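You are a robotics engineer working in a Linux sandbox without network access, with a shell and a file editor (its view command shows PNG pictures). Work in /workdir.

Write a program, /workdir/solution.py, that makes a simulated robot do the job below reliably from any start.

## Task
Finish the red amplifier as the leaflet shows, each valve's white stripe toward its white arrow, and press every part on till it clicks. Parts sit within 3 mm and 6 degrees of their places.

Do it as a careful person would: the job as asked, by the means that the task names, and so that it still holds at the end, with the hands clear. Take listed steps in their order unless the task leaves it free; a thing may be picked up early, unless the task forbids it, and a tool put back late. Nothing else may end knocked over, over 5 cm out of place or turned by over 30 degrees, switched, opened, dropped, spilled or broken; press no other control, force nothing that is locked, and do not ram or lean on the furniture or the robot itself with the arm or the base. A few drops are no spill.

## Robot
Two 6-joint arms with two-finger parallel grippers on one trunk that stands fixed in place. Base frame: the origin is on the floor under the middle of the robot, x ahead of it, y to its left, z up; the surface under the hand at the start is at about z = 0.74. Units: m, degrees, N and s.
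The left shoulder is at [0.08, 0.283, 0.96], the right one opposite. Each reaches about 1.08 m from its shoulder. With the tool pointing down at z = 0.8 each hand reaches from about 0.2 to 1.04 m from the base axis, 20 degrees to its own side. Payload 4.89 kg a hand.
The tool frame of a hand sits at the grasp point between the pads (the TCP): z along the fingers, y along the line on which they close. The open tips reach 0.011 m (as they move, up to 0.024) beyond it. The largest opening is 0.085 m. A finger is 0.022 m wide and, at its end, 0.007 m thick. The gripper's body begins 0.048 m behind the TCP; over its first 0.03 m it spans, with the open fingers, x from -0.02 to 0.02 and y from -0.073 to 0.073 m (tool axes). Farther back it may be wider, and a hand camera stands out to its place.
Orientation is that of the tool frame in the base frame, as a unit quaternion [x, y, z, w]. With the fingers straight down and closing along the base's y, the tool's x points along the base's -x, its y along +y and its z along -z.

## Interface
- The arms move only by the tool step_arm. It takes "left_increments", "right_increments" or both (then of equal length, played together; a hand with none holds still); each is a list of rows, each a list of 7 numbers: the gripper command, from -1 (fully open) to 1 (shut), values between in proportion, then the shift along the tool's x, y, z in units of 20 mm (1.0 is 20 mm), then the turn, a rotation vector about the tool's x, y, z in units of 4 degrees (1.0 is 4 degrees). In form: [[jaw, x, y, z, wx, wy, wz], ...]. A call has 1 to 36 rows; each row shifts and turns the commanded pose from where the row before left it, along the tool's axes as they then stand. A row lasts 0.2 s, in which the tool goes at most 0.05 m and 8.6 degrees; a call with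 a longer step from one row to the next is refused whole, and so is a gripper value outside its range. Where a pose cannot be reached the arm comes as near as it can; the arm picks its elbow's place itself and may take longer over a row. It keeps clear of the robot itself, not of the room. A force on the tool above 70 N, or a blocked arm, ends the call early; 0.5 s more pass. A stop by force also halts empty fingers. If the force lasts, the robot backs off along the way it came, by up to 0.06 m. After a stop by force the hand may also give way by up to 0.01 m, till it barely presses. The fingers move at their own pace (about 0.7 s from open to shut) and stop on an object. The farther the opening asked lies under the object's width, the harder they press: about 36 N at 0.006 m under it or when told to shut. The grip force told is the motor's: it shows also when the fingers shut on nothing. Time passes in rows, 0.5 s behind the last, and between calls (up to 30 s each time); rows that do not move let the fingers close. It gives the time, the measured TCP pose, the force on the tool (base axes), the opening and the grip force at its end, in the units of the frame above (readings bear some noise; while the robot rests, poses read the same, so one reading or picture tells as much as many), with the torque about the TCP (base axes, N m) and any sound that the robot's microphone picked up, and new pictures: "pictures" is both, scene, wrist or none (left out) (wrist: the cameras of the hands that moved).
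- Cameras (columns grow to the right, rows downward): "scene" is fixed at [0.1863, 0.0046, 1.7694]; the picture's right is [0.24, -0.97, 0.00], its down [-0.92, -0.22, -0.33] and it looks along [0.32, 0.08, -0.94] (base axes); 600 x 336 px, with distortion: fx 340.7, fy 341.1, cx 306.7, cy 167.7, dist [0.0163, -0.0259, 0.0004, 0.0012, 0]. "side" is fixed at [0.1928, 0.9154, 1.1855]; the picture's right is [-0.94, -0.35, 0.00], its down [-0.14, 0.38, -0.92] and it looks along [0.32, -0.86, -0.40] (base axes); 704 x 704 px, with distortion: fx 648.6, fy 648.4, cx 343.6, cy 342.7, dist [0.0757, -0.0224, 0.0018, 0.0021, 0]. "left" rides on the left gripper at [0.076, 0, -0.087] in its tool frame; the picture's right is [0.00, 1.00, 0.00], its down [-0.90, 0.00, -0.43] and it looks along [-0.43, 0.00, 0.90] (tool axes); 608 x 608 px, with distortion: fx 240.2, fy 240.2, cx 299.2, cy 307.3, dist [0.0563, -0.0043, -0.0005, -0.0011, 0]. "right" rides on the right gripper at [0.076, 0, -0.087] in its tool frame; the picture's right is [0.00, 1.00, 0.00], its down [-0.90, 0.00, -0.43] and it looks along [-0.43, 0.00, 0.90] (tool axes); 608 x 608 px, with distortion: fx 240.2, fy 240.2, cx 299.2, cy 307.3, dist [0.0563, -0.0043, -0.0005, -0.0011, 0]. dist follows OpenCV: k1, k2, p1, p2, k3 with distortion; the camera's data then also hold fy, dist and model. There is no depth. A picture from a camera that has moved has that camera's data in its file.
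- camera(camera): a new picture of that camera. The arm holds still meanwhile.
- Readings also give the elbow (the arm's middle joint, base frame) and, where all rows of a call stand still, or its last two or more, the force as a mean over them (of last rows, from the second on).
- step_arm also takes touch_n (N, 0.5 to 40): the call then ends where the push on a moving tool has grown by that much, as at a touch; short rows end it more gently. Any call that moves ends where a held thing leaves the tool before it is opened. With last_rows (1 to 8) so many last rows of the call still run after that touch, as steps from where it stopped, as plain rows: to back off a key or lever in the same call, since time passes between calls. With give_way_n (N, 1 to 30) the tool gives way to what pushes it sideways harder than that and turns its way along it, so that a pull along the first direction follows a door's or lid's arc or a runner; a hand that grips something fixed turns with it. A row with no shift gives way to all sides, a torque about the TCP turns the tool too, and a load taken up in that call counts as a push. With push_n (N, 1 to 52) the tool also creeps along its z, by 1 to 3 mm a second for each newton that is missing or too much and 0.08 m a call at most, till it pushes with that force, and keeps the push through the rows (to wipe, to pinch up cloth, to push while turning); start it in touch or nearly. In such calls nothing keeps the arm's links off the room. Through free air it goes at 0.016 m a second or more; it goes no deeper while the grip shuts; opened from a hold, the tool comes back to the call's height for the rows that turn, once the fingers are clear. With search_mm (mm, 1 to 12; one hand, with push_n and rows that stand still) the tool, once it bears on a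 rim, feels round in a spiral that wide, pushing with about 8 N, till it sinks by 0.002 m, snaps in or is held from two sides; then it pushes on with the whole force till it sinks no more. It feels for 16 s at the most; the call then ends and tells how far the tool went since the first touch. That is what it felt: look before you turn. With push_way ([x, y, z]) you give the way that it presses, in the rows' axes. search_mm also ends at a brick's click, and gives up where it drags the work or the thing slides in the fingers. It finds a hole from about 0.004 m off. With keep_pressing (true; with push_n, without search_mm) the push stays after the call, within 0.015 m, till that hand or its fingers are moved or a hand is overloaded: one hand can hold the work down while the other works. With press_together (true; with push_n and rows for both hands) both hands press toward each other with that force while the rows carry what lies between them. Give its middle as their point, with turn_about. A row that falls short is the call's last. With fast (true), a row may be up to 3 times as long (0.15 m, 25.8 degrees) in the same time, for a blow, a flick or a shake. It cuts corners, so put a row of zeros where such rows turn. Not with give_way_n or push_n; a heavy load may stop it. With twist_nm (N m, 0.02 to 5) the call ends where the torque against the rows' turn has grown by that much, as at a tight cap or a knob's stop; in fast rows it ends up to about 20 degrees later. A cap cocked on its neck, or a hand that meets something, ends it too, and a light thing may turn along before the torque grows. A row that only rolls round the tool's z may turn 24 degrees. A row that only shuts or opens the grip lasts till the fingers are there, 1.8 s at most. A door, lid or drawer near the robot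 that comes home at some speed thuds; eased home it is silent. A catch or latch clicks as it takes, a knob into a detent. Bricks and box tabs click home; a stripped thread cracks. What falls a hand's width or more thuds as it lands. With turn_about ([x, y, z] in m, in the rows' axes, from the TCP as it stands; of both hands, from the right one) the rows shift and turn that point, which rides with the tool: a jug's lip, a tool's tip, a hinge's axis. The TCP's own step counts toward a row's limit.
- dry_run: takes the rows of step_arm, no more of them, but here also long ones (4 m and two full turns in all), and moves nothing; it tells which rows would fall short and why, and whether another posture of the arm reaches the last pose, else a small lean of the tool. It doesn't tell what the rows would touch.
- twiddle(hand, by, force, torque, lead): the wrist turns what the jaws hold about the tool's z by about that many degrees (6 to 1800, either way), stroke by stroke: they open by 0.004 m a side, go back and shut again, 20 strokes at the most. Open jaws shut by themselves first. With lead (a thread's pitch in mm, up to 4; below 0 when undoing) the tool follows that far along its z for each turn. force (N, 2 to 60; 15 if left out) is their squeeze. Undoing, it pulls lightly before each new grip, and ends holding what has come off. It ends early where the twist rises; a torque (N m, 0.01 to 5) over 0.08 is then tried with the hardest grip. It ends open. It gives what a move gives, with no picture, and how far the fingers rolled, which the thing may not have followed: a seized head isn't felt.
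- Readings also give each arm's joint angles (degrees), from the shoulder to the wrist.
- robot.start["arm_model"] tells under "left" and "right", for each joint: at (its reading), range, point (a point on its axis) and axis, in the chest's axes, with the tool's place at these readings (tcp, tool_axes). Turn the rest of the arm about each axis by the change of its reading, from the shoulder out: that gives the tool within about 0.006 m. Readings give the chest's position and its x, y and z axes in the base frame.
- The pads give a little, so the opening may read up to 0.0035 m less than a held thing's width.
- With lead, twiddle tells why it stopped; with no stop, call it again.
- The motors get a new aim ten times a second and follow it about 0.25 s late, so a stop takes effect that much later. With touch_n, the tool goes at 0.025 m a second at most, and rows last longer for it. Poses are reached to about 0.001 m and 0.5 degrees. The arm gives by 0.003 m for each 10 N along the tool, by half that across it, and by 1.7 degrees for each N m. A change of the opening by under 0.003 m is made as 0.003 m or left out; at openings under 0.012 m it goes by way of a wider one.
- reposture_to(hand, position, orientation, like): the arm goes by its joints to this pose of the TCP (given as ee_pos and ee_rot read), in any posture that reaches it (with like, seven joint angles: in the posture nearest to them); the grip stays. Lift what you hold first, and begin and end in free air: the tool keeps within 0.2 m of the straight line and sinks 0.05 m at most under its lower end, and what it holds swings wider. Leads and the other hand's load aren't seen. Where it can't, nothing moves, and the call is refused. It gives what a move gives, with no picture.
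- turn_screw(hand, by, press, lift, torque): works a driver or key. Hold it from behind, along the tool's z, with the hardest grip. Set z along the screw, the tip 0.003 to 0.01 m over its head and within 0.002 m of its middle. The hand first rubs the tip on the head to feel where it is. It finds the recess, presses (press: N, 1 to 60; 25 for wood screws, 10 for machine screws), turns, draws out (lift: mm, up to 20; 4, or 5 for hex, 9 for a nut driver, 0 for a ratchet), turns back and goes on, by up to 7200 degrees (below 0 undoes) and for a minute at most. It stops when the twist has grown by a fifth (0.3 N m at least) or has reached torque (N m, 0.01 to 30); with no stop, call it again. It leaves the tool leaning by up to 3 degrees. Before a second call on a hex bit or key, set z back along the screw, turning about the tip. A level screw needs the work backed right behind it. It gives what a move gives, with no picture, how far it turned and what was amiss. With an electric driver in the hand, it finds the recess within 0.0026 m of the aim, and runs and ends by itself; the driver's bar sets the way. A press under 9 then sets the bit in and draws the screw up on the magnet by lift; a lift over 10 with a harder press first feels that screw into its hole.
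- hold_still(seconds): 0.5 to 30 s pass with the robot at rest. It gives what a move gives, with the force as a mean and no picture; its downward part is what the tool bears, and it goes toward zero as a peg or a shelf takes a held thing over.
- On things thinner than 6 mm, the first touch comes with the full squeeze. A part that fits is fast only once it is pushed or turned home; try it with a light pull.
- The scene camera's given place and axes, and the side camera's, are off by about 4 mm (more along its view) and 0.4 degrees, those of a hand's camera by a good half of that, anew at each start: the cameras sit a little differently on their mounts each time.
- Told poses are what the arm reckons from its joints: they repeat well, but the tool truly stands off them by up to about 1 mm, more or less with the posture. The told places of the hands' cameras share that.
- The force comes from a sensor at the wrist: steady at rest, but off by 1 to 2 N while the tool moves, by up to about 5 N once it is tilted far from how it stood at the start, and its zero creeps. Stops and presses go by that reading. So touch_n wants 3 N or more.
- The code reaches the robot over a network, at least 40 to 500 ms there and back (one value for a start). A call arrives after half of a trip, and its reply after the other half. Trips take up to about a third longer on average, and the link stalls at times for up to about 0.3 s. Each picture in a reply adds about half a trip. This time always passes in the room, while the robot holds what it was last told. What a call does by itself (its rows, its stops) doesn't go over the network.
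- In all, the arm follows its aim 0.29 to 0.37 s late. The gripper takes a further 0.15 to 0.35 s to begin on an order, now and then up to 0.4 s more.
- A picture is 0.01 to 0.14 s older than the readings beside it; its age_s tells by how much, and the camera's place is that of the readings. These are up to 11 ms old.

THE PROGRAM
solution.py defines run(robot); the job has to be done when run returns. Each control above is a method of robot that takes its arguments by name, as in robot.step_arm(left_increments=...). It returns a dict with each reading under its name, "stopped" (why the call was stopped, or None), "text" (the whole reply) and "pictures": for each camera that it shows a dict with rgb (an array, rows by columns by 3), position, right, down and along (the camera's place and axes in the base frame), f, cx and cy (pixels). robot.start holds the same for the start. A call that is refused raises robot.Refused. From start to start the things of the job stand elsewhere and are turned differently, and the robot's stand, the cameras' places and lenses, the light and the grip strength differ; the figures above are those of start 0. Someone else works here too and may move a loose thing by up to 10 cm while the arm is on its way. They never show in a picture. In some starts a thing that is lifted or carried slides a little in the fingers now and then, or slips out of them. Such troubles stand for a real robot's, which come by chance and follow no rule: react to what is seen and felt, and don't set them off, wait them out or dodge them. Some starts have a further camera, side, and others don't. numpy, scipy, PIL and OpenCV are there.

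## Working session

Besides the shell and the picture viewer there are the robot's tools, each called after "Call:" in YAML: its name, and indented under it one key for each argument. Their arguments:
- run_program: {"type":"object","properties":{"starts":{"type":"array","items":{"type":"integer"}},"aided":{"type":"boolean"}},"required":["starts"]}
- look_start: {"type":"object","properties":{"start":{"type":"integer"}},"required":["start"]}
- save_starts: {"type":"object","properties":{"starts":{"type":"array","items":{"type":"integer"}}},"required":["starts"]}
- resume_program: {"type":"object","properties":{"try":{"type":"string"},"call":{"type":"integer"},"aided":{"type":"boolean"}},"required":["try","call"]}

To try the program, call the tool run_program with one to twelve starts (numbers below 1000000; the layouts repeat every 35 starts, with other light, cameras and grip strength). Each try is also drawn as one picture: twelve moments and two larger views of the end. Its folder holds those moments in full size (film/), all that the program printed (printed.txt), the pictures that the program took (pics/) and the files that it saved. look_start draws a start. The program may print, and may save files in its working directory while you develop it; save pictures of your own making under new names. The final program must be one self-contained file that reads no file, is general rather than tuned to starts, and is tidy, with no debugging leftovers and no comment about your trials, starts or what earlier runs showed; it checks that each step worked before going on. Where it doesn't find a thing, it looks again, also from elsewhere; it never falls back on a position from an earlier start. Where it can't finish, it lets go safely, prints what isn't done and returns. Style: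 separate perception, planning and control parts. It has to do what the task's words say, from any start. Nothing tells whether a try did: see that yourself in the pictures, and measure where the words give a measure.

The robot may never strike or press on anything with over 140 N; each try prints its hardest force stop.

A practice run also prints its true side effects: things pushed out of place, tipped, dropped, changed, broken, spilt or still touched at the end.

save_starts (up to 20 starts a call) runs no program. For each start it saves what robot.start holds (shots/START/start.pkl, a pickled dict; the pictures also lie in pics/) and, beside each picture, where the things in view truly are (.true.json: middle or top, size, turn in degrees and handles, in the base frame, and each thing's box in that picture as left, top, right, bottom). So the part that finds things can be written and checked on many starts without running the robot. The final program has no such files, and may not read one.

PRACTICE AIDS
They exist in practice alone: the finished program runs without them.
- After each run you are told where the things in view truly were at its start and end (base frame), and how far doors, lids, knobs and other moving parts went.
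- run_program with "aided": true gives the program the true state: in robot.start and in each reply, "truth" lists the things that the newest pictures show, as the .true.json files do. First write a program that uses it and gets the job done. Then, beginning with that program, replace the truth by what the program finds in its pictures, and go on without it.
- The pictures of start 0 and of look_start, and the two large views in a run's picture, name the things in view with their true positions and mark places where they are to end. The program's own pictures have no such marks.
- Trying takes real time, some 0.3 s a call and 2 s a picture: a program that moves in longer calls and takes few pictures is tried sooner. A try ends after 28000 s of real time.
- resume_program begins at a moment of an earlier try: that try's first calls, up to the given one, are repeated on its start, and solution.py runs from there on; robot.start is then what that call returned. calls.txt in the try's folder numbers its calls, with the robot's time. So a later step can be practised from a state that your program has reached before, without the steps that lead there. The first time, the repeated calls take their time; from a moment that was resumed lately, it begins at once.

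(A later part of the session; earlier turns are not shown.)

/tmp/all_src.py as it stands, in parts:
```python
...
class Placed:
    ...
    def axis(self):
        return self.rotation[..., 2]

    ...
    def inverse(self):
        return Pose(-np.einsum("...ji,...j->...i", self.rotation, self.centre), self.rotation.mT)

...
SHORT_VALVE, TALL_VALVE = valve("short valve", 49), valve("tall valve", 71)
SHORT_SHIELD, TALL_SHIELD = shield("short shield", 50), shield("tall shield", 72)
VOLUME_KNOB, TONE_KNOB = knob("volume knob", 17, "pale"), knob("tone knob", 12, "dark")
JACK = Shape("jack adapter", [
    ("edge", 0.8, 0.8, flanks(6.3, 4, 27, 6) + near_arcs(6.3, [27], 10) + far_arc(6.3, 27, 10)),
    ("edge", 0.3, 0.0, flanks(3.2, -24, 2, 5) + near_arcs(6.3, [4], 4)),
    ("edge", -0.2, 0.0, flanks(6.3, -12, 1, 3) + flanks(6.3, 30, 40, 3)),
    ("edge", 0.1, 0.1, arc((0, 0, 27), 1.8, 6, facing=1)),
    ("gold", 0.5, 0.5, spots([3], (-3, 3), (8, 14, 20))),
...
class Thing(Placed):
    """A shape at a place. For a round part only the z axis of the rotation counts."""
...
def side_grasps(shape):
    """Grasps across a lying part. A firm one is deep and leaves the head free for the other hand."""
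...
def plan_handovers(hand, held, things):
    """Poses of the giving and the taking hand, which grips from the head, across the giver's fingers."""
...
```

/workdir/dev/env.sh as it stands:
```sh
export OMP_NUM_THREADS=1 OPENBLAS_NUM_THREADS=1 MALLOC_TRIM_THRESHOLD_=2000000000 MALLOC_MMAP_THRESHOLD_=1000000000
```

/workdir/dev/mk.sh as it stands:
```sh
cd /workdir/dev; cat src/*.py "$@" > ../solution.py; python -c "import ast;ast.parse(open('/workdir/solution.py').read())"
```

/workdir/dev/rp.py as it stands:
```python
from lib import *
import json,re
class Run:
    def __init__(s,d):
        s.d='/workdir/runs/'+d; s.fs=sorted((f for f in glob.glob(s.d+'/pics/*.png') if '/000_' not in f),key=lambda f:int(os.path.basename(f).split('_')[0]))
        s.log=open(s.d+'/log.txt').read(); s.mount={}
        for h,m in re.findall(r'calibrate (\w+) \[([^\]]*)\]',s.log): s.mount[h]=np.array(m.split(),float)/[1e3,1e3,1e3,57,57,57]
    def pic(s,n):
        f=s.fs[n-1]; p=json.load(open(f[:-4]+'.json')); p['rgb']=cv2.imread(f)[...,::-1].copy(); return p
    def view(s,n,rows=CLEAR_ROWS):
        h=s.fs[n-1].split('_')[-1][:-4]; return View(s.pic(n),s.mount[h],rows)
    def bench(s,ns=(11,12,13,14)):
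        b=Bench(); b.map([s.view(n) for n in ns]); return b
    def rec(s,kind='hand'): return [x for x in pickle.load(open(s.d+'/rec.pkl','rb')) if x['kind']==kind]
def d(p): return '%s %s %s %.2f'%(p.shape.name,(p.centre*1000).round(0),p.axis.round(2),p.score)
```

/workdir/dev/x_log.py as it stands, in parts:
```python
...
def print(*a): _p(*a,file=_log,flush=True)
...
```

```bash
cd /workdir/dev; cat src/60*; cat x_log.py x3.py
```

```text
class Job:
    """The work on the amplifier, step by step."""

    def __init__(self, robot):
        self.arms = {hand: Arm(robot, hand) for hand in HANDS}
        self.bench = Bench()
        self.overviews = {}
        self.tried = []    # grasps
        self.effort = 0    # how often the part in question has been searched for
        self.calibrated = self.surveyed = False

    def partner(self, arm):
        return self.arms[OTHER[arm.hand]]

    # Getting about

    def obstacles(self, arm):
        other = self.partner(arm)
        return (self.bench.things if self.bench.amplifier else []) + [Balls(other.pose, other.balls)]

    def park(self, arm, far=False):
        rest = Pose(np.array([0.42, (0.7 if far else 0.48) * SIDE[arm.hand], 1.08]), DOWN)
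        if np.linalg.norm(arm.pose.centre - rest.centre) > 0.02:
            arm.travel([rest], self.obstacles(arm))

    def go(self, arm, goals):
        """Send the other arm out of the way, and this one to the first goal that it can get to."""
        self.park(self.partner(arm), far=any(pose.centre[1] * SIDE[arm.hand] < -0.2 for pose in [arm.pose, *goals]))
        return arm.travel(goals, self.obstacles(arm))

    # Looking

    def look_at(self, arm, target, distance, bearing, lean, yaw=180.0):
        arm.open()
        self.go(arm, plan_vantages(arm.hand, target, distance, bearing, lean, self.bench.things, yaw))
        return arm.look()

    def map_table(self):
        """Find the fixtures from high up, with more and other views as long as one is in doubt."""
        self.overviews = {hand: [] for hand in HANDS}
        for places in ([(0.68, 0.2, 0), (0.44, 0.25, 0)], [(0.7, 0.15, 20)], [(0.55, 0.05, 0), (0.55, 0.42, 0)]):
            for hand, arm in self.arms.items():
                arm.open()
                for x, y, tilt in places:
                    goal = Pose(np.array([x, y * SIDE[hand], 1.1]), turn([0, -1, 0], tilt) @ DOWN)
                    self.go(arm, [goal, goal.shifted([-0.05, 0, 0])])
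                    self.overviews[hand].append(arm.look())
            if self.bench.map(sum(self.overviews.values(), [])):
                return
        if self.bench.amplifier.score < 0.5:
            raise Setback("the amplifier was not found")

    def calibrate(self, arm):
        """Find how the camera sits on its hand, from three views of the amplifier."""
        target = self.bench.amplifier.at([0, -0.02, DECK * MM])
        views = [self.look_at(arm, target + 0.045 * direction(yaw), 0.2, 0, 0, yaw) for yaw in (90, 180, 270)]
        amplifier, mount = fit_amplifier(self.bench.amplifier, views, calibrate=True)
        if amplifier.score < 0.4 or np.linalg.norm(amplifier.centre - self.bench.amplifier.centre) > 0.015:
            raise Setback("the amplifier is not where it was")
        self.bench.amplifier, arm.mount = amplifier, mount

    def survey(self):
        self.map_table()
        if not self.calibrated:
            for arm in self.arms.values():
                self.calibrate(arm)
            self.calibrated = True
            self.map_table()
        self.surveyed = True

    def search(self, shape):
        """Look for a kind of part round its board at first; later for all parts, and from place to place."""
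        bench, effort = self.bench, self.effort
        own, other = sorted(bench.boards, key=lambda board: board.shape is not board_of(shape))
        near, far = sorted(bench.leaflet.at([[-0.32, 0, 0], [0.32, 0, 0]]), key=own.distance)
        middle = [own.centre, bench.amplifier.centre, own.centre, near, other.centre, far][effort % 6]
        arm = self.arms["left" if middle[1] > 0 else "right"]
        views = [self.look_at(arm, middle + [x, 0, 0], 0.3, bearing + 30 * effort, 15)
                 for x, bearing in ((-0.06, -90), (0.06, -90), (0.06, 90), (-0.06, 90))]
        half = 0.5 if effort else 0.3 if own.shape is VALVE_BOARD else 0.2
        bench.find_parts(views + self.overviews[arm.hand], bench.kin(shape, effort > 0), middle, half, 12, effort > 0)
        self.effort += 1

    def look_closely(self, arm, guess):
        """See a guessed part from near by; return it if it shows plainly there."""
        bench, doubt = self.bench, max(self.effort - 1, 0)
        views = [self.look_at(arm, guess.centre, 0.2, bearing + 60 * doubt, 22) for bearing in (120, 0, -120)]
        shapes = bench.kin(guess.shape, doubt > 0)
        views, grounds = bench.find_parts(views, shapes, guess.centre, 0.065, 5, bench.on_deck(guess))
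        near = [part for part in bench.parts if part.shape is guess.shape and np.linalg.norm(part.centre - guess.centre) < 0.04]
        part = min(near, key=lambda part: np.linalg.norm(part.centre - guess.centre), default=None)
        if part is None or part.score < 0.24 - 0.02 * min(doubt, 6):
            bench.keep([other for other in bench.candidates if other is not guess and other is not part])
            return None
        rested = at_rest(part, views, grounds)
        part.centre, part.rotation = rested.centre, rested.rotation
        return part

    # Fetching

    def grasps(self, arm, part, give=0.0):
        return plan_grasps(arm.hand, part, self.bench.fixtures, self.bench.parts, self.tried, give)

    def handiest(self, parts):
        """Of some parts, the one that is best to grasp: (merit, arm, part)."""
        options = []
        for part in parts:
            near = self.arms["left" if part.centre[1] > self.bench.amplifier.centre[1] else "right"]
            for arm in (near, self.partner(near)):
                merit = max((grasp.merit for grasp in self.grasps(arm, part)), default=0) - 2 * (arm is not near)
                options.append((merit + 30 * min(part.score - 0.25, 0) + 8 * self.bench.on_deck(part), arm, part))
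                if merit > 10:
                    break
        return max(options, key=lambda option: option[0])

    def locate(self, shape):
        """Find a loose part of a shape, or one that is in its way; return the arm to take it and the part."""
        misses = 0
        while self.effort < 14:
            guesses = [part for part in self.bench.parts if part.shape is shape]
            if not guesses or misses > 2:
                self.search(shape)
                misses = 0
                continue
            _, arm, guess = self.handiest(guesses)
            part = self.look_closely(arm, guess)
            misses += 1
            if part:
                merit, arm, _ = self.handiest([part])
                neighbours = [other for other in self.bench.parts if other is not part and other.score > 0.25
                              and clearance(part_balls(other)[:, :3], [part]).min() < other.shape.radius + 0.02]
                better = self.handiest(neighbours) if merit < 8 and neighbours else (0,)
                return better[1:] if better[0] > max(merit, 8) else (arm, part)
        return None, None

    def pick(self, arm, part):
        """Take a part off the table; return the grasp."""
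        grasps = self.grasps(arm, part) or self.grasps(arm, part, 2 * MM) or self.grasps(arm, part, 5 * MM)
        if not grasps:
            raise Setback(f"there is no way to grasp the {part.shape.name}")
        grasps = [grasp for grasp in grasps if grasp.merit > grasps[0].merit - 3][:12]
        tried, self.tried = self.tried, self.tried + [grasp.pose for grasp in grasps]    # all, if none can be reached
        grasp = grasps[self.go(arm, [grasp.pose.ahead(-0.07) for grasp in grasps])]
        self.tried = tried + [grasp.pose]
        arm.grip(grasp.opening)
        arm.settle(grasp.pose.ahead(-0.03))
        if not arm.feel(grasp.pose, 5):
            arm.settle(grasp.pose)
        elif grasp.pose.local(arm.pose.centre)[2] < -3 * MM:
            raise Setback(f"the fingers met something on their way to the {part.shape.name}")
        arm.take(part, grasp.width)
        self.bench.forget(part)
        arm.move(arm.pose.shifted(0.06 * UP))
        return grasp

    def put_down(self, arm):
        bench, opening = self.bench, min(arm.width + 0.014, FULLY_OPEN)
        layings = plan_layings(arm.hand, arm.held, opening, bench.free_spots(arm.pose.centre), bench.things)
        poses = list(islice(layings, 12))
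        pose = poses[self.go(arm, [pose.shifted(0.03 * UP) for pose in poses])]
        arm.feel(pose.shifted(-0.008 * UP), 4, 0.002)
        bench.mark_laid(arm.let_go())
        arm.move(arm.pose.ahead(-0.06))

    def inspect(self, arm):
        """Show the held part to the other hand's camera, and learn what it is and how it sits in the fingers."""
        viewer, views = self.partner(arm), []
        showings = list(islice(plan_showings(arm.hand, arm.held, self.bench.things), 6))
        shows, eye = showings[arm.travel([shows[0] for shows, _ in showings], self.obstacles(arm))]
        viewer.open()
        viewer.travel([eye], self.obstacles(viewer))
        for pose in shows:
            arm.move(pose)
            views.append(viewer.look().of_hand(arm.pose, finger_corners(arm.width)))
        held = fit_in_hand(arm.held, views)
        if held.shape in KNOBS:
            held = head_up(held, views + [arm.look(480).of_hand(arm.pose, [])])
        elif held.shape in VALVES and is_upright(held):
            held = find_stripe(centre_on_disc(held, views), views)
        arm.held = held

    def hand_over(self, giver):
        """Let the other hand take the held part by its head; return that arm, or None if there is no way to."""
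        taker = self.partner(giver)
        plans = list(islice(plan_handovers(giver.hand, giver.held, self.bench.things), 8))
        if not plans:
            return None
        taker.move(taker.pose.ahead(-0.08))
        give, take = plans[giver.travel([give for give, _ in plans], self.obstacles(giver))]
        take = giver.pose @ give.inverse() @ take
        taker.grip(giver.width + 0.02)
        taker.travel([take.ahead(-0.075)], self.obstacles(taker))
        taker.settle(take.ahead(-0.045))
        if taker.feel(take, 6):
            raise Setback("the hands met")
        taker.settle(take)
        taker.take(giver.pose @ giver.held, giver.width)
        giver.let_go(0.035)
        giver.move(giver.pose.ahead(-0.07))
        return taker

    def make_ready(self, arm, shape, doubt):
        """See how the part sits in the hand, and change hands if need be; return the arm that can fit it, or None."""
        if doubt or shape is not JACK or not is_upright(arm.held):
            self.inspect(arm)
        if arm.held.shape is shape and not is_upright(arm.held):
            taker = self.hand_over(arm)
            if taker:
                arm = taker
                self.inspect(arm)
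        stripe_unclear = shape in VALVES and arm.held.score < max(4 - doubt, 1.5)
        if arm.held.shape is shape and is_upright(arm.held) and not stripe_unclear:
            return arm
        self.put_down(arm)
        return None

    # Fitting

    def check_amplifier(self, arm, views, doubt):
        """Add a view past the held part and fit the amplifier's pose anew; tell whether it is still where it was."""
        bench = self.bench
        views.append(arm.look().without([Balls(arm.pose, part_balls(arm.held)), *bench.home]))
        amplifier, _ = fit_amplifier(bench.amplifier, views)
        if amplifier.score < 0.38 - 0.05 * doubt:
            return False
        bench.amplifier = amplifier
        return True

    def follow_amplifier(self, arm):
        bench = self.bench
        views = [self.look_at(arm, bench.amplifier.centre, 0.36, bearing, 12) for bearing in (90, -90)]
        bench.amplifier = find_fixture(AMPLIFIER, views, bench.floor, "red", 0.043, 0.17)

    def tool_over(self, arm, seat, roll, height):
        return ((self.bench.amplifier @ seat.part).rolled(roll) @ arm.held.inverse()).shifted(height * UP)

    def approach(self, arm, seat):
        """Bring the held part close over its seat; return its roll there, or None if the arm can't take that pose.

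        On the way the hand's camera passes over the amplifier's middle, where it sees all of it.
        """
        bench, high = self.bench, HEADROOM + 0.015 - seat.part.ahead(-seat.part.shape.length / 2).centre[2]
        for doubt in range(3):
            rolls, views = plan_fittings(arm.hand, arm.held, bench.amplifier @ seat.part, bench.things)[:8], []
            if not rolls:
                return None
            poses = [self.tool_over(arm, seat, roll, high) for roll in rolls]
            vantages = [pose.shifted((bench.amplifier.centre - pose.at(CAMERA)) * [share, share, 0])
                        for pose in poses for share in (1, 0.5, 0)]
            roll = rolls[self.go(arm, vantages) // 3]
            if self.check_amplifier(arm, views, doubt):
                arm.move(*(self.tool_over(arm, seat, roll, height) for height in (high, seat.entry + 0.012)))
                if self.check_amplifier(arm, views, doubt):
                    return roll
                arm.move(self.tool_over(arm, seat, roll, high))
            self.follow_amplifier(self.partner(arm))
        raise Setback("the amplifier does not stay in its place")

    def insert(self, arm, seat, roll):
        """Lower the held part, feeling round for the way in if need be; return the tool's home if it is caught."""
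        home = self.tool_over(arm, seat, roll, 0)
        arm.settle(home.shifted((seat.entry + 0.004) * UP))
        arm.feel(home, 4, 0.002)
        for _ in range(3):
            if arm.pose.centre[2] - home.centre[2] > seat.caught:
                arm.seek()
                home = home.shifted((arm.pose.centre - home.centre) * [1, 1, 0])
        return home if arm.pose.centre[2] - home.centre[2] <= seat.caught else None

    def true_up(self, arm, seat, home):
        """Let a valve stand loose in its socket, look at it, and take it again to turn its stripe to the arrow.

        Return the tool's home if the stripe was seen to point right.
        """
        bench = self.bench
        for _ in range(4):
            valve = replace(arm.let_go(0.012), rotation=(bench.amplifier @ seat.part).rotation)
            bench.mark_laid(valve)
            arm.move(home.shifted(0.06 * UP))
            head, front, yaw = valve.ahead(0.02).centre, bearing_of(valve.rotation[:, 0]), bearing_of(home.rotation[:, 0])
            views = [self.look_at(arm, head, 0.14, front + swing, 35, yaw) for swing in (-20, 20)]
            twist, plainness = np.mean([stripe_twist(valve, view) for view in views], axis=0)
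            self.go(arm, [home.shifted(0.06 * UP)])
            self.take_again(arm, valve, home)
            bench.forget(valve)
            if plainness < 0.4:
                break
            if abs(twist) < 2.5:
                return home
            home = valve.rolled(-twist) @ valve.inverse() @ home
            arm.settle(home)
        return None

    def take_again(self, arm, part, grip):
        arm.grip(2 * part.shape.radius + 0.012)
        arm.settle(grip.shifted(0.04 * UP))
        arm.feel(grip, 5)
        arm.take(part, 2 * part.shape.radius)

    def fit(self, arm, seat):
        """Set the held part into its seat and press it home; tell whether that worked. If not, the hand keeps it."""
        roll = self.approach(arm, seat)
        if roll is None:
            return False
        arm.clicked = False
        home = self.insert(arm, seat, roll)
        if home and seat.part.shape in VALVES:
            home = self.true_up(arm, seat, home)
        if home and self.press_home(arm, seat, home):
            self.bench.mark_fitted(seat.part)
            return True
        arm.move(arm.pose.shifted((seat.entry + 0.04) * UP))
        return False

    def press_home(self, arm, seat, home):
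        """Press the held part on till it clicks; tell whether it is fast. If not, it is in the hand again.

        Without a click, the shut fingers press on its head, and at last it is tried with a light pull.
        """
        part = self.bench.amplifier @ seat.part
        arm.press(home.shifted(-0.014 * UP))
        arm.let_go(0.012)
        arm.move(home.shifted(0.06 * UP))
        if not arm.clicked:
            contact = Pose(part.ahead(part.shape.length / 2).centre, frame(-UP, home.rotation[:, 0])).ahead(-tip_reach(0))
            arm.grip(0)
            arm.settle(contact.ahead(-seat.caught - 0.005))
            arm.press(contact.ahead(0.018), 36)
            arm.move(contact.ahead(-0.04))
        if not arm.clicked:
            self.take_again(arm, part, home)
            if not arm.tug():
                return False
            arm.let_go(0.012)
            arm.move(home.shifted(0.06 * UP))
        return True

    # The whole

    def recover(self):
        """Back both hands off, lay down what they hold and forget where things were."""
        self.surveyed = False
        for arm in sorted(self.arms.values(), key=lambda arm: arm.held is not None):
            for _ in range(3):
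                try:
                    if room(arm.pose, arm.balls, self.obstacles(arm)) < 0.03:
                        arm.move(arm.pose.ahead(-0.05))
                    if arm.held:
                        self.put_down(arm)
                    self.park(arm)
                    break
                except Setback as setback:
                    print(setback)

    def complete(self, seats):
        """Fit a part on the first of some like seats on which it clicks; return that seat, or None."""
        shape, self.effort = seats[0].part.shape, 0
        for attempt in range(14):
            try:
                if not self.surveyed:
                    self.survey()
                arm, part = self.locate(shape)
                if part is None:
                    break
                if self.pick(arm, part).firm and part.shape is shape:
                    for retry, seat in enumerate(seats * 2):
                        arm = arm and self.make_ready(arm, shape, attempt + retry)
                        if arm and self.fit(arm, seat):
                            return seat
                if arm:
                    self.put_down(arm)
            except Setback as setback:
                print(f"Setback: {setback}.")
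                self.recover()
        return None


def run(robot):
    job, left = Job(robot), list(STEPS)
    while left:
        seat = job.complete([seat for seat in left if seat.part.shape is left[0].part.shape])
        if seat is None:
            break
        left.remove(seat)
        print(f"The {seat.name} is fitted.")
    job.recover()
    if left:
        print("Not done: " + ", ".join(seat.name for seat in left) + ".")


_log=open('log.txt','w'); _p=print
def print(*a): _p(*a,file=_log,flush=True)
np.set_printoptions(precision=4, suppress=True, linewidth=200)
import pickle

import time, traceback
TRUTH={}; NPIC=[0]; NCALL=[0]; REC=[]; CLOCK=[0]
TN={'short valve':'short valve','tall valve':'tall valve','short shield':'short valve shield','tall shield':'tall valve shield','volume knob':'volume knob','tone knob':'tone knob','jack adapter':'jack adapter','amplifier':'headphone amplifier'}
SEATED={}
def seated(seen):
    A=seen.get('headphone amplifier') or TRUTH.get('headphone amplifier')
    if not A: return
    A=A[0]; amp=Pose(np.array([*A['centre'][:2],TABLE]),turn(UP,float(A['yaw'])))
    for s in STEPS:
        for t in seen.get(TN[s.part.shape.name],[]):
            e=(amp.local(np.array(t['centre']))-s.part.centre)*1000
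            if np.linalg.norm(e)<8: SEATED[s.name]='%.0f,%.0f,%.0f'%tuple(e)+(' yaw%+.0f'%wrap(t['yaw']-A['yaw']) if s.part.shape in VALVES else '')
class Spy:
    def __init__(s,r): s.r=r; s.start=r.start; s.Refused=r.Refused
    def __getattr__(s,k):
        def f(**kw):
            NCALL[0]+=1; x=getattr(s.r,k)(**kw); CLOCK[0]=x.get('time_s') or CLOCK[0]
            if k=='camera':
                NPIC[0]+=1; seen={}
                for t in x.get('truth') or []: seen.setdefault(t['name'],[]).append(t)
                TRUTH.update(seen); seated(seen)
            if k=='step_arm' and (x.get('heard') or x['stopped'] and kw.get('touch_n',12)>6 and 'search_mm' not in kw): print('      ! call',NCALL[0],x.get('heard'),(x['stopped'] or '')[:130])
            return x
        return f
def tr(p):
    T=TRUTH.get(TN[p.shape.name])
    if not T: return ''
    t=min(T,key=lambda t:np.linalg.norm(t['centre']-p.centre)); e=(p.centre-t['centre'])*1000
    if p.shape is AMPLIFIER: return 'err %s %.1f'%(e[:2].round(1),wrap(bearing_of(p.rotation[:,0])-t['yaw']))
    return 'err %s tilt %s yaw %s'%(e.round(1),t['tilt'],t['yaw'])
def ds(x):
    if isinstance(x,Thing): return '%s %s %s %.2f'%(x.shape.name,(x.centre*1000).round(1),x.axis.round(2),x.score)
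    if isinstance(x,Arm): return x.hand
    if isinstance(x,Grasp): return 'grasp w%.0f o%.0f m%.1f %s axis %s'%(x.width*1000,x.opening*1000,x.merit,'firm' if x.firm else 'LOOSE',x.pose.axis.round(2))
    if isinstance(x,(Seat,Shape)): return x.name
    return str(x)
def hook(cls,name,after):
    f=getattr(cls,name)
    def g(self,*a,**k):
        c=NCALL[0]; r=f(self,*a,**k); print('  [%d-%d p%d t%.0f] %s'%(c,NCALL[0],NPIC[0],CLOCK[0],name),after(self,r,*a)); return r
    setattr(cls,name,g)
hook(Job,'map_table',lambda j,r:' '.join('%.2f'%t.score for t in j.bench.fixtures[:2]+j.bench.boards)+' wall %.3f '%(0.5+j.bench.wall.distance(np.array([.5,0,.8])))+tr(j.bench.amplifier))
hook(Job,'calibrate',lambda j,r,a:'%s %s %s'%(a.hand,(a.mount*[1e3,1e3,1e3,57,57,57]).round(1),tr(j.bench.amplifier)))
hook(Job,'search',lambda j,r,s:'%s %d '%(s.name,j.effort-1)+' | '.join('%s %.2f'%(p.shape.name,p.score) for p in j.bench.parts))
hook(Job,'look_closely',lambda j,r,a,g:'%s %s %s'%(a.hand,ds(r) if r else 'NOT '+ds(g),tr(r or g)))
hook(Job,'pick',lambda j,r,a,p:'%s %s width %.1f'%(a.hand,ds(r),a.width*1000))
hook(Job,'put_down',lambda j,r,a:ds(j.bench.laid))
hook(Job,'hand_over',lambda j,r,a:'%s %s'%(ds(r),r and ds(r.held)))
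hook(Job,'inspect',lambda j,r,a:'%s %s x%.0f %s'%(a.hand,ds(a.held),bearing_of(a.held.rotation[:,0]),tr(a.pose@a.held)))
hook(Job,'check_amplifier',lambda j,r,a,v,d:'%s %.2f %s'%(r,j.bench.amplifier.score,tr(j.bench.amplifier)))
hook(Job,'follow_amplifier',lambda j,r,a:tr(j.bench.amplifier))
hook(Arm,'tug',lambda a,r:r)
hook(Job,'fit',lambda j,r,a,s:'%s %s'%(r,s.name))
hook(Job,'recover',lambda j,r:'')
_feel=Arm.feel
def feel(s,goal,force=4.0,step=0.004):
    r=_feel(s,goal,force,step)
    if step<0.003 or r: print('      feel',force,r,((s.pose.centre-goal.centre)*1000).round(1),s.read('ft_force').round(0))
    return r
Arm.feel=feel
_seek=Arm.seek
def seek(s):
    p=s.pose; _seek(s); print('      seek',((s.pose.centre-p.centre)*1000).round(1),s.read('ft_force').round(0),(s.reply['stopped'] or '')[25:100])
Arm.seek=seek
_look=Arm.look
def look(s,*a):
    v=_look(s,*a); v.info=dict(n=NPIC[0],hand=s.hand,mount=s.mount.copy()); return v
Arm.look=look
_fih=fit_in_hand
def fit_in_hand(held,views):
    told=[(v.told,v.info) for v in views]; r=_fih(held,views)
    REC.append(dict(kind='hand',prior=(held.shape.name,held.centre,held.rotation),out=(r.shape.name,r.centre,r.rotation),views=told,truth=dict(TRUTH)))
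    pickle.dump(REC,open('rec.pkl','wb')); return r
_hu=head_up
_st=stripe_twist
def stripe_twist(k,v):
    r=_st(k,v); t=min(TRUTH[TN[k.shape.name]],key=lambda t:np.linalg.norm(t['centre']-k.centre)); e=wrap(t['yaw']-90-bearing_of(k.rotation[:,0]))
    print('      twist %.1f %.2f true %.1f'%(*r,e),((k.centre-t['centre'])*1000).round(0),t['tilt'])
    REC.append(dict(kind='twist',valve=(k.shape.name,k.centre,k.rotation),info=v.info,true=e,t=t)); pickle.dump(REC,open('rec.pkl','wb')); return r
_cd=centre_on_disc
def centre_on_disc(k,v):
    r=_cd(k,v); print('      disc %.1f -> %.1f'%(k.centre[0]*1000,r.centre[0]*1000)); return r
def head_up(k,v):
    print('      holes %.2f %.2f'%(hole_contrast(k,v),hole_contrast(flipped(k),v))); return _hu(k,v)
_run=run
def run(robot):
    t=time.time()
    try: _run(Spy(robot))
    except Exception: print(traceback.format_exc())
    Spy(robot).camera(camera='scene'); print('SEATED %d'%len(SEATED),' | '.join('%s'%SEATED.get(s.name,'-') for s in STEPS))
    print('END real %.0f cpu %.0f sim %.0f calls %d pics %d'%(time.time()-t,time.process_time(),CLOCK[0],NCALL[0],NPIC[0]))
```

```bash
cd /workdir/dev; cat t57.py; cat sl.py; cat ed.py; diff src_bak3/32* src/32*
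```

```text
from rp import *
for name in ('028_start32','028_start17','028_start11'):
    b=Run(name).bench(); print(name,0.5+b.wall.distance(np.array([.5,0,.8])))
r=Run('028_start32'); b=r.bench()
k=Thing(TALL_SHIELD,np.array([894,241,756])*MM,frame([.15,1,0],ASKEW),0.66)
G=plan_grasps('left',k,b.fixtures,[k]); print(len(G))
for g in G[:3]: print('  %.1f'%g.merit,g.firm,g.width,g.pose.axis.round(2),g.pose.rotation[:,0].round(2))
print([p.at(CAMERA).round(2) for bb in (120,0,-120) for p in plan_vantages('left',k.centre,0.2,bb,22,b.things)[:1]])
for sh in (SHORT_VALVE,TALL_VALVE,SHORT_SHIELD,TALL_SHIELD,VOLUME_KNOB,TONE_KNOB,JACK):
  for yaw in (0,90,180):
    k=Thing(sh,np.array([.6,.33,TABLE+sh.radius]),frame(direction(yaw),ASKEW),0.66)
    G=plan_grasps('left',k,b.fixtures,[k])
    for g in G[:1]:
        held=g.pose.inverse()@k; print(sh.name,'%.1f'%g.merit,g.firm,(held.centre*1000).round(1),held.axis.round(2),len(list(islice(plan_handovers('left',held,b.things),8))))
# the unusual lines of run logs
import sys,re,glob
for d in sys.argv[1:]:
  for f in sorted(glob.glob(f'/workdir/runs/{d}*/log.txt')):
    print('==',f.split('/')[-2]); L=open(f).read().splitlines(); pecks=0; maps=0; srch=0
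    for l in L:
        show=False
        if 'feel 4 ' in l: pecks+=1; last=l; continue
        if '] fit ' in l or 'put_down' in l:
            if pecks>1: print('      pecks',pecks)
            pecks=0; show='put_down' in l or 'False' in l
        elif 'map_table' in l: maps+=1; show=maps>2 or min(map(float,re.findall(r' (-?\d\.\d\d)',l)[:4]))<0.8
        elif 'calibrate' in l: show=False
        elif '] search' in l: srch+=1; show=srch>2
        elif 'look_closely' in l:
            e=re.search(r'(-?\d\.\d\d) err \[([^\]]*)\]',l); show='NOT' in l or not e or float(e[1])<0.3 or max(abs(float(x)) for x in e[2].split())>2
        elif '] pick' in l: show='LOOSE' in l or float(re.search(r' m(-?[\d.]+)',l)[1])<8
        elif '] inspect' in l:
            e=re.search(r'err \[([^\]]*)\]',l); show=not e or max(abs(float(x)) for x in e[1].split())>2.5 or ('valve' in l and 1<float(re.search(r'(-?[\d.]+) x-?\d+',l)[1])<6)
        elif 'hand_over' in l: show='None' in l
        elif 'check_amp' in l:
            show='False' in l or float(l.split('True')[1].split()[0])<0.5
        elif 'as was asked' in l and '! call' in l or 'snap' in l or 'feel 30' in l or 'is fitted' in l: show=False
        elif ' disc ' in l: a,b=map(float,l.split()[1::2]); show=abs(a-b)>1
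        elif ' twist ' in l: q=l.split(); show=abs(float(q[1])-float(q[4]))>2 or abs(float(q[4]))>2.5 or float(q[2])<0.7
        elif ' seek ' in l: show=True; l=l[:l.rindex('[')]
        elif 'holes' in l: a,b=map(float,l.split()[1:]); show=abs(a-b)<0.15
        else: show=True
        if show: print(re.sub(r'\s+',' ',l).replace('[ ','[')[:170])
def edit(f,*pairs):
    s=open(f).read()
    for a,b in pairs:
        assert s.count(a)==1,(f,a,s.count(a))
        s=s.replace(a,b)
    open(f,'w').write(s)
def cut(f,a,b,new=''):
    s=open(f).read(); i=s.index(a); j=s.index(b,i); open(f,'w').write(s[:i]+new+s[j:])
44c44
<                                             np.array([9, 7, 5, 3, 1]) * MM, frees):
---
>                                             np.linspace(MM, shape.radius - 2 * MM, 6), frees):
50c50
<             rows.append((spin, pitch, along, depth, firm, 0.8 * min(depth / MM, 6) + 0.1 * touch / MM
---
>             rows.append((spin, pitch, along, depth, firm, 0.4 * (min(depth / MM, 6) + depth / MM) + 0.1 * touch / MM
```

```bash
cd /workdir/dev; . ./env.sh; sh mk.sh; cat rp.py | head -60; cat > t58.py <<'E'
from rp import *
r=Run('028_start32'); b=r.bench()
for sh in (VOLUME_KNOB,TONE_KNOB,SHORT_SHIELD,TALL_SHIELD,SHORT_VALVE,TALL_VALVE,JACK):
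    poses,w,worth,firm=side_grasps(sh)
    k=Thing(sh,np.zeros(3),np.eye(3))
    seen=set()
    for i in np.argsort(-worth):
        if not firm[i]: continue
        held=poses[i].inverse()@k
        key=tuple((held.centre*1000).round())+tuple(held.axis.round(1))
        if key in seen: continue
        seen.add(key)
        n=len(list(islice(plan_handovers('left',held,b.things),2)))
        if len(seen)<=40 and (n==0 or len(seen)<3): print(sh.name,'%.1f'%worth[i],(held.centre*1000).round(1),held.axis.round(2),n)
        if len(seen)>40: break
E
time python t58.py
```

```text
from lib import *
import json,re
class Run:
    def __init__(s,d):
        s.d='/workdir/runs/'+d; s.fs=sorted((f for f in glob.glob(s.d+'/pics/*.png') if '/000_' not in f),key=lambda f:int(os.path.basename(f).split('_')[0]))
        s.log=open(s.d+'/log.txt').read(); s.mount={}
        for h,m in re.findall(r'calibrate (\w+) \[([^\]]*)\]',s.log): s.mount[h]=np.array(m.split(),float)/[1e3,1e3,1e3,57,57,57]
    def pic(s,n):
        f=s.fs[n-1]; p=json.load(open(f[:-4]+'.json')); p['rgb']=cv2.imread(f)[...,::-1].copy(); return p
    def view(s,n,rows=CLEAR_ROWS):
        h=s.fs[n-1].split('_')[-1][:-4]; return View(s.pic(n),s.mount[h],rows)
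    def bench(s,ns=(11,12,13,14)):
        b=Bench(); b.map([s.view(n) for n in ns]); return b
    def rec(s,kind='hand'): return [x for x in pickle.load(open(s.d+'/rec.pkl','rb')) if x['kind']==kind]
def d(p): return '%s %s %s %.2f'%(p.shape.name,(p.centre*1000).round(0),p.axis.round(2),p.score)
volume knob 10.8 [13.   0.   8.4] [ 1.  0. -0.] 0
volume knob 10.8 [12.5  0.   8.4] [ 1.  0. -0.] 0
volume knob 9.7 [13.   0.  11.2] [ 1.  0. -0.] 0
volume knob 9.6 [12.5  0.  11.2] [ 1.  0. -0.] 0
volume knob 8.6 [13.  0. 14.] [ 1.  0. -0.] 0
volume knob 8.5 [12.5  0.  14. ] [ 1.  0. -0.] 0
tone knob 8.8 [13.   0.  14.2] [ 1.  0. -0.] 2
tone knob 8.8 [12.5  0.  14.2] [ 1.  0. -0.] 2
short shield 12.2 [12.   0.   9.6] [ 1.  0. -0.] 2
short shield 12.1 [7.  0.  9.6] [ 1.  0. -0.] 2
short shield 11.7 [2.  0.  9.6] [ 1.  0. -0.] 0
short shield 11.5 [14.6  0.   4.8] [ 0.95  0.   -0.31] 0
short shield 11.2 [9.9 0.  6.4] [ 0.95  0.   -0.31] 0
short shield 11.1 [19.4  0.   3.3] [ 0.95  0.   -0.31] 0
short shield 10.6 [ 2.   0.  12.2] [ 1.  0. -0.] 0
short shield 10.4 [14.6  0.   7.4] [ 0.95  0.   -0.31] 0
short shield 10.2 [9.9 0.  9. ] [ 0.95  0.   -0.31] 0
short shield 10.0 [19.4  0.   5.9] [ 0.95  0.   -0.31] 0
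short shield 9.6 [ 2.   0.  14.8] [ 1.  0. -0.] 0
short shield 9.4 [14.6  0.  10. ] [ 0.95  0.   -0.31] 0
short shield 9.1 [ 9.9  0.  11.6] [ 0.95  0.   -0.31] 0
tall shield 12.2 [5.  0.  9.6] [ 1.  0. -0.] 2
tall shield 12.2 [12.   0.   9.6] [ 1.  0. -0.] 2
tall shield 11.8 [19.4  0.   3.3] [ 0.95  0.   -0.31] 0
tall shield 11.8 [12.7  0.   5.4] [ 0.95  0.   -0.31] 0
tall shield 11.5 [26.   0.   1.1] [ 0.95  0.   -0.31] 0
tall shield 11.3 [6.1 0.  7.6] [ 0.95  0.   -0.31] 0
tall shield 11.3 [-9.  -0.   9.6] [ 1.  0. -0.] 0
tall shield 10.8 [-0.6 -0.   9.8] [ 0.95  0.   -0.31] 0
tall shield 10.7 [12.7  0.   8. ] [ 0.95  0.   -0.31] 0
tall shield 10.7 [19.4  0.   5.9] [ 0.95  0.   -0.31] 0
tall shield 10.4 [26.   0.   3.7] [ 0.95  0.   -0.31] 0
tall shield 10.3 [ 6.1  0.  10.2] [ 0.95  0.   -0.31] 0
tall shield 10.2 [-9.  -0.  12.2] [ 1.  0. -0.] 0
short valve 10.0 [ 5.5  0.  15.8] [ 1.  0. -0.] 2
short valve 9.8 [ 8.7  0.  15.8] [ 1.  0. -0.] 2
short valve 9.0 [11.5  0.  12.1] [ 0.95  0.   -0.31] 0
short valve 8.6 [14.6  0.  11.1] [ 0.95  0.   -0.31] 0
short valve 8.4 [11.5  0.  13.6] [ 0.95  0.   -0.31] 0
short valve 8.0 [14.6  0.  12.6] [ 0.95  0.   -0.31] 0
short valve 7.6 [11.5  0.  15.1] [ 0.95  0.   -0.31] 0
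short valve 7.2 [14.6  0.  14.1] [ 0.95  0.   -0.31] 0
tall valve 10.0 [15.5  0.  15.8] [ 1.  0. -0.] 2
tall valve 10.0 [ 9.5  0.  15.8] [ 1.  0. -0.] 2
tall valve 9.6 [15.3  0.  10.8] [ 0.95  0.   -0.31] 0
tall valve 9.3 [ 9.6  0.  12.7] [ 0.95  0.   -0.31] 0
tall valve 9.1 [21.  0.  9.] [ 0.95  0.   -0.31] 0
tall valve 9.0 [15.3  0.  12.3] [ 0.95  0.   -0.31] 0
tall valve 8.9 [ 3.9  0.  14.5] [ 0.95  0.   -0.31] 0
tall valve 8.7 [ 9.6  0.  14.2] [ 0.95  0.   -0.31] 0
tall valve 8.5 [21.   0.  10.5] [ 0.95  0.   -0.31] 0
tall valve 8.3 [ 3.9  0.  16. ] [ 0.95  0.   -0.31] 0
tall valve 8.2 [15.3  0.  13.8] [ 0.95  0.   -0.31] 0
jack adapter 7.6 [ 1.3  0.  20.2] [ 1.  0. -0.] 2
jack adapter 7.6 [14.   0.  20.2] [ 1.  0. -0.] 2
jack adapter 7.2 [ 6.1  0.  18.2] [ 0.95  0.   -0.31] 0
jack adapter 7.2 [10.2  0.  16.9] [ 0.95  0.   -0.31] 0
jack adapter 7.2 [14.2  0.  15.6] [ 0.95  0.   -0.31] 0
jack adapter 6.8 [ 2.1  0.  19.5] [ 0.95  0.   -0.31] 0
jack adapter 6.8 [18.3  0.  14.3] [ 0.95  0.   -0.31] 0
jack adapter 6.7 [10.2  0.  17.5] [ 0.95  0.   -0.31] 0
jack adapter 6.7 [ 6.1  0.  18.9] [ 0.95  0.   -0.31] 0
jack adapter 6.3 [18.3  0.  14.9] [ 0.95  0.   -0.31] 0
jack adapter 6.2 [14.2  0.  16.9] [ 0.95  0.   -0.31] 0
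jack adapter 6.2 [ 6.1  0.  19.5] [ 0.95  0.   -0.31] 0
real	2m40.809s
user	2m39.150s
sys	0m0.572s
```

```bash
cd /workdir/runs; ls | tr '\n' ' '; echo; grep -h "hand_over" 02*/log.txt | awk '{print $5,$6,$7}' | sort | uniq -c; grep -h -B2 "hand_over.*None" 02*/log.txt | cut -c1-170 | head -40; grep -h -B2 "hand_over.*volume" 0*/log.txt | cut -c1-170 | head
```

```text
003_start0 004_start0 005_start0 006_start0 007_start0 008_start0 009_start0 010_start0 011_start0 012_start0 013_start0 014_start106 014_start107 015_start105 015_start108 015_start109 015_start110 015_start111 015_start112 015_start113 015_start114 015_start115 015_start116 015_start117 015_start118 016_start119 016_start120 016_start121 016_start122 016_start123 016_start124 016_start125 016_start126 016_start127 016_start128 016_start129 017_start130 017_start131 017_start132 017_start133 017_start134 017_start135 017_start136 017_start137 017_start138 017_start139 018_start11 018_start27 019_start19 019_start5 020_start19 020_start5 021_start19 021_start5 022_start1 022_start19 022_start3 022_start6 022_start8 022_start9 023_start9 024_start9 025_start9 026_start0 026_start11 026_start17 026_start18 026_start23 026_start25 026_start26 026_start31 026_start32 026_start34 026_start6 026_start9 027_start23 028_start11 028_start17 028_start26 028_start31 028_start32 028_start34 029_start17 030_start17 
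      5 None None 
      1 left short valve
      4 left tone knob
     17 right short shield
     13 right short valve
     32 right tall shield
     28 right tall valve
  [105-117 p24 t240] pick left grasp w21 o37 m14.0 firm axis [-0.31 -0.   -0.95] width 20.5
  [117-130 p28 t272] inspect left short valve [11.5  0.  15.7] [ 0.94  0.   -0.33] -0.03 x90 err [ 0.2 -0.7 -0.2] tilt 27 yaw 42.0
  [130-130 p28 t272] hand_over None None
--
  [604-616 p101 t1606] pick left grasp w32 o48 m17.2 firm axis [-0.01  0.04 -1.  ] width 31.2
  [616-630 p105 t1643] inspect left tall shield [13.2  0.  12.3] [ 0.95  0.   -0.31] 0.44 x90 err [-0.2 -0.   0.5] tilt 26 yaw 74.0
  [630-630 p105 t1643] hand_over None None
--
      holes 0.04 0.25
  [742-755 p128 t1814] inspect right tone knob [ 0.4  0.  19.1] [-0.22  0.   -0.98] 0.17 x90 err [-0.1  0.5 -0.1] tilt 62 yaw 178.0
  [755-755 p128 t1814] hand_over None None
--
  [384-396 p68 t743] pick left grasp w32 o48 m16.3 firm axis [ 0.29 -0.11 -0.95] width 32.5
  [396-409 p72 t766] inspect left tall shield [ 6.6  0.  13.8] [ 0.95  0.   -0.31] 0.54 x90 err [ 0.1  0.5 -0.1] tilt 27 yaw 26.0
  [409-409 p72 t766] hand_over None None
--
  [603-615 p104 t1298] pick left grasp w32 o48 m17.7 firm axis [-0. -0. -1.] width 31.3
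  [615-629 p108 t1327] inspect left tall shield [13.   0.  21.6] [-1.    0.    0.01] 0.31 x90 err [0.  0.1 0. ] tilt 135 yaw 109.0
  [629-629 p108 t1327] hand_over None None
```

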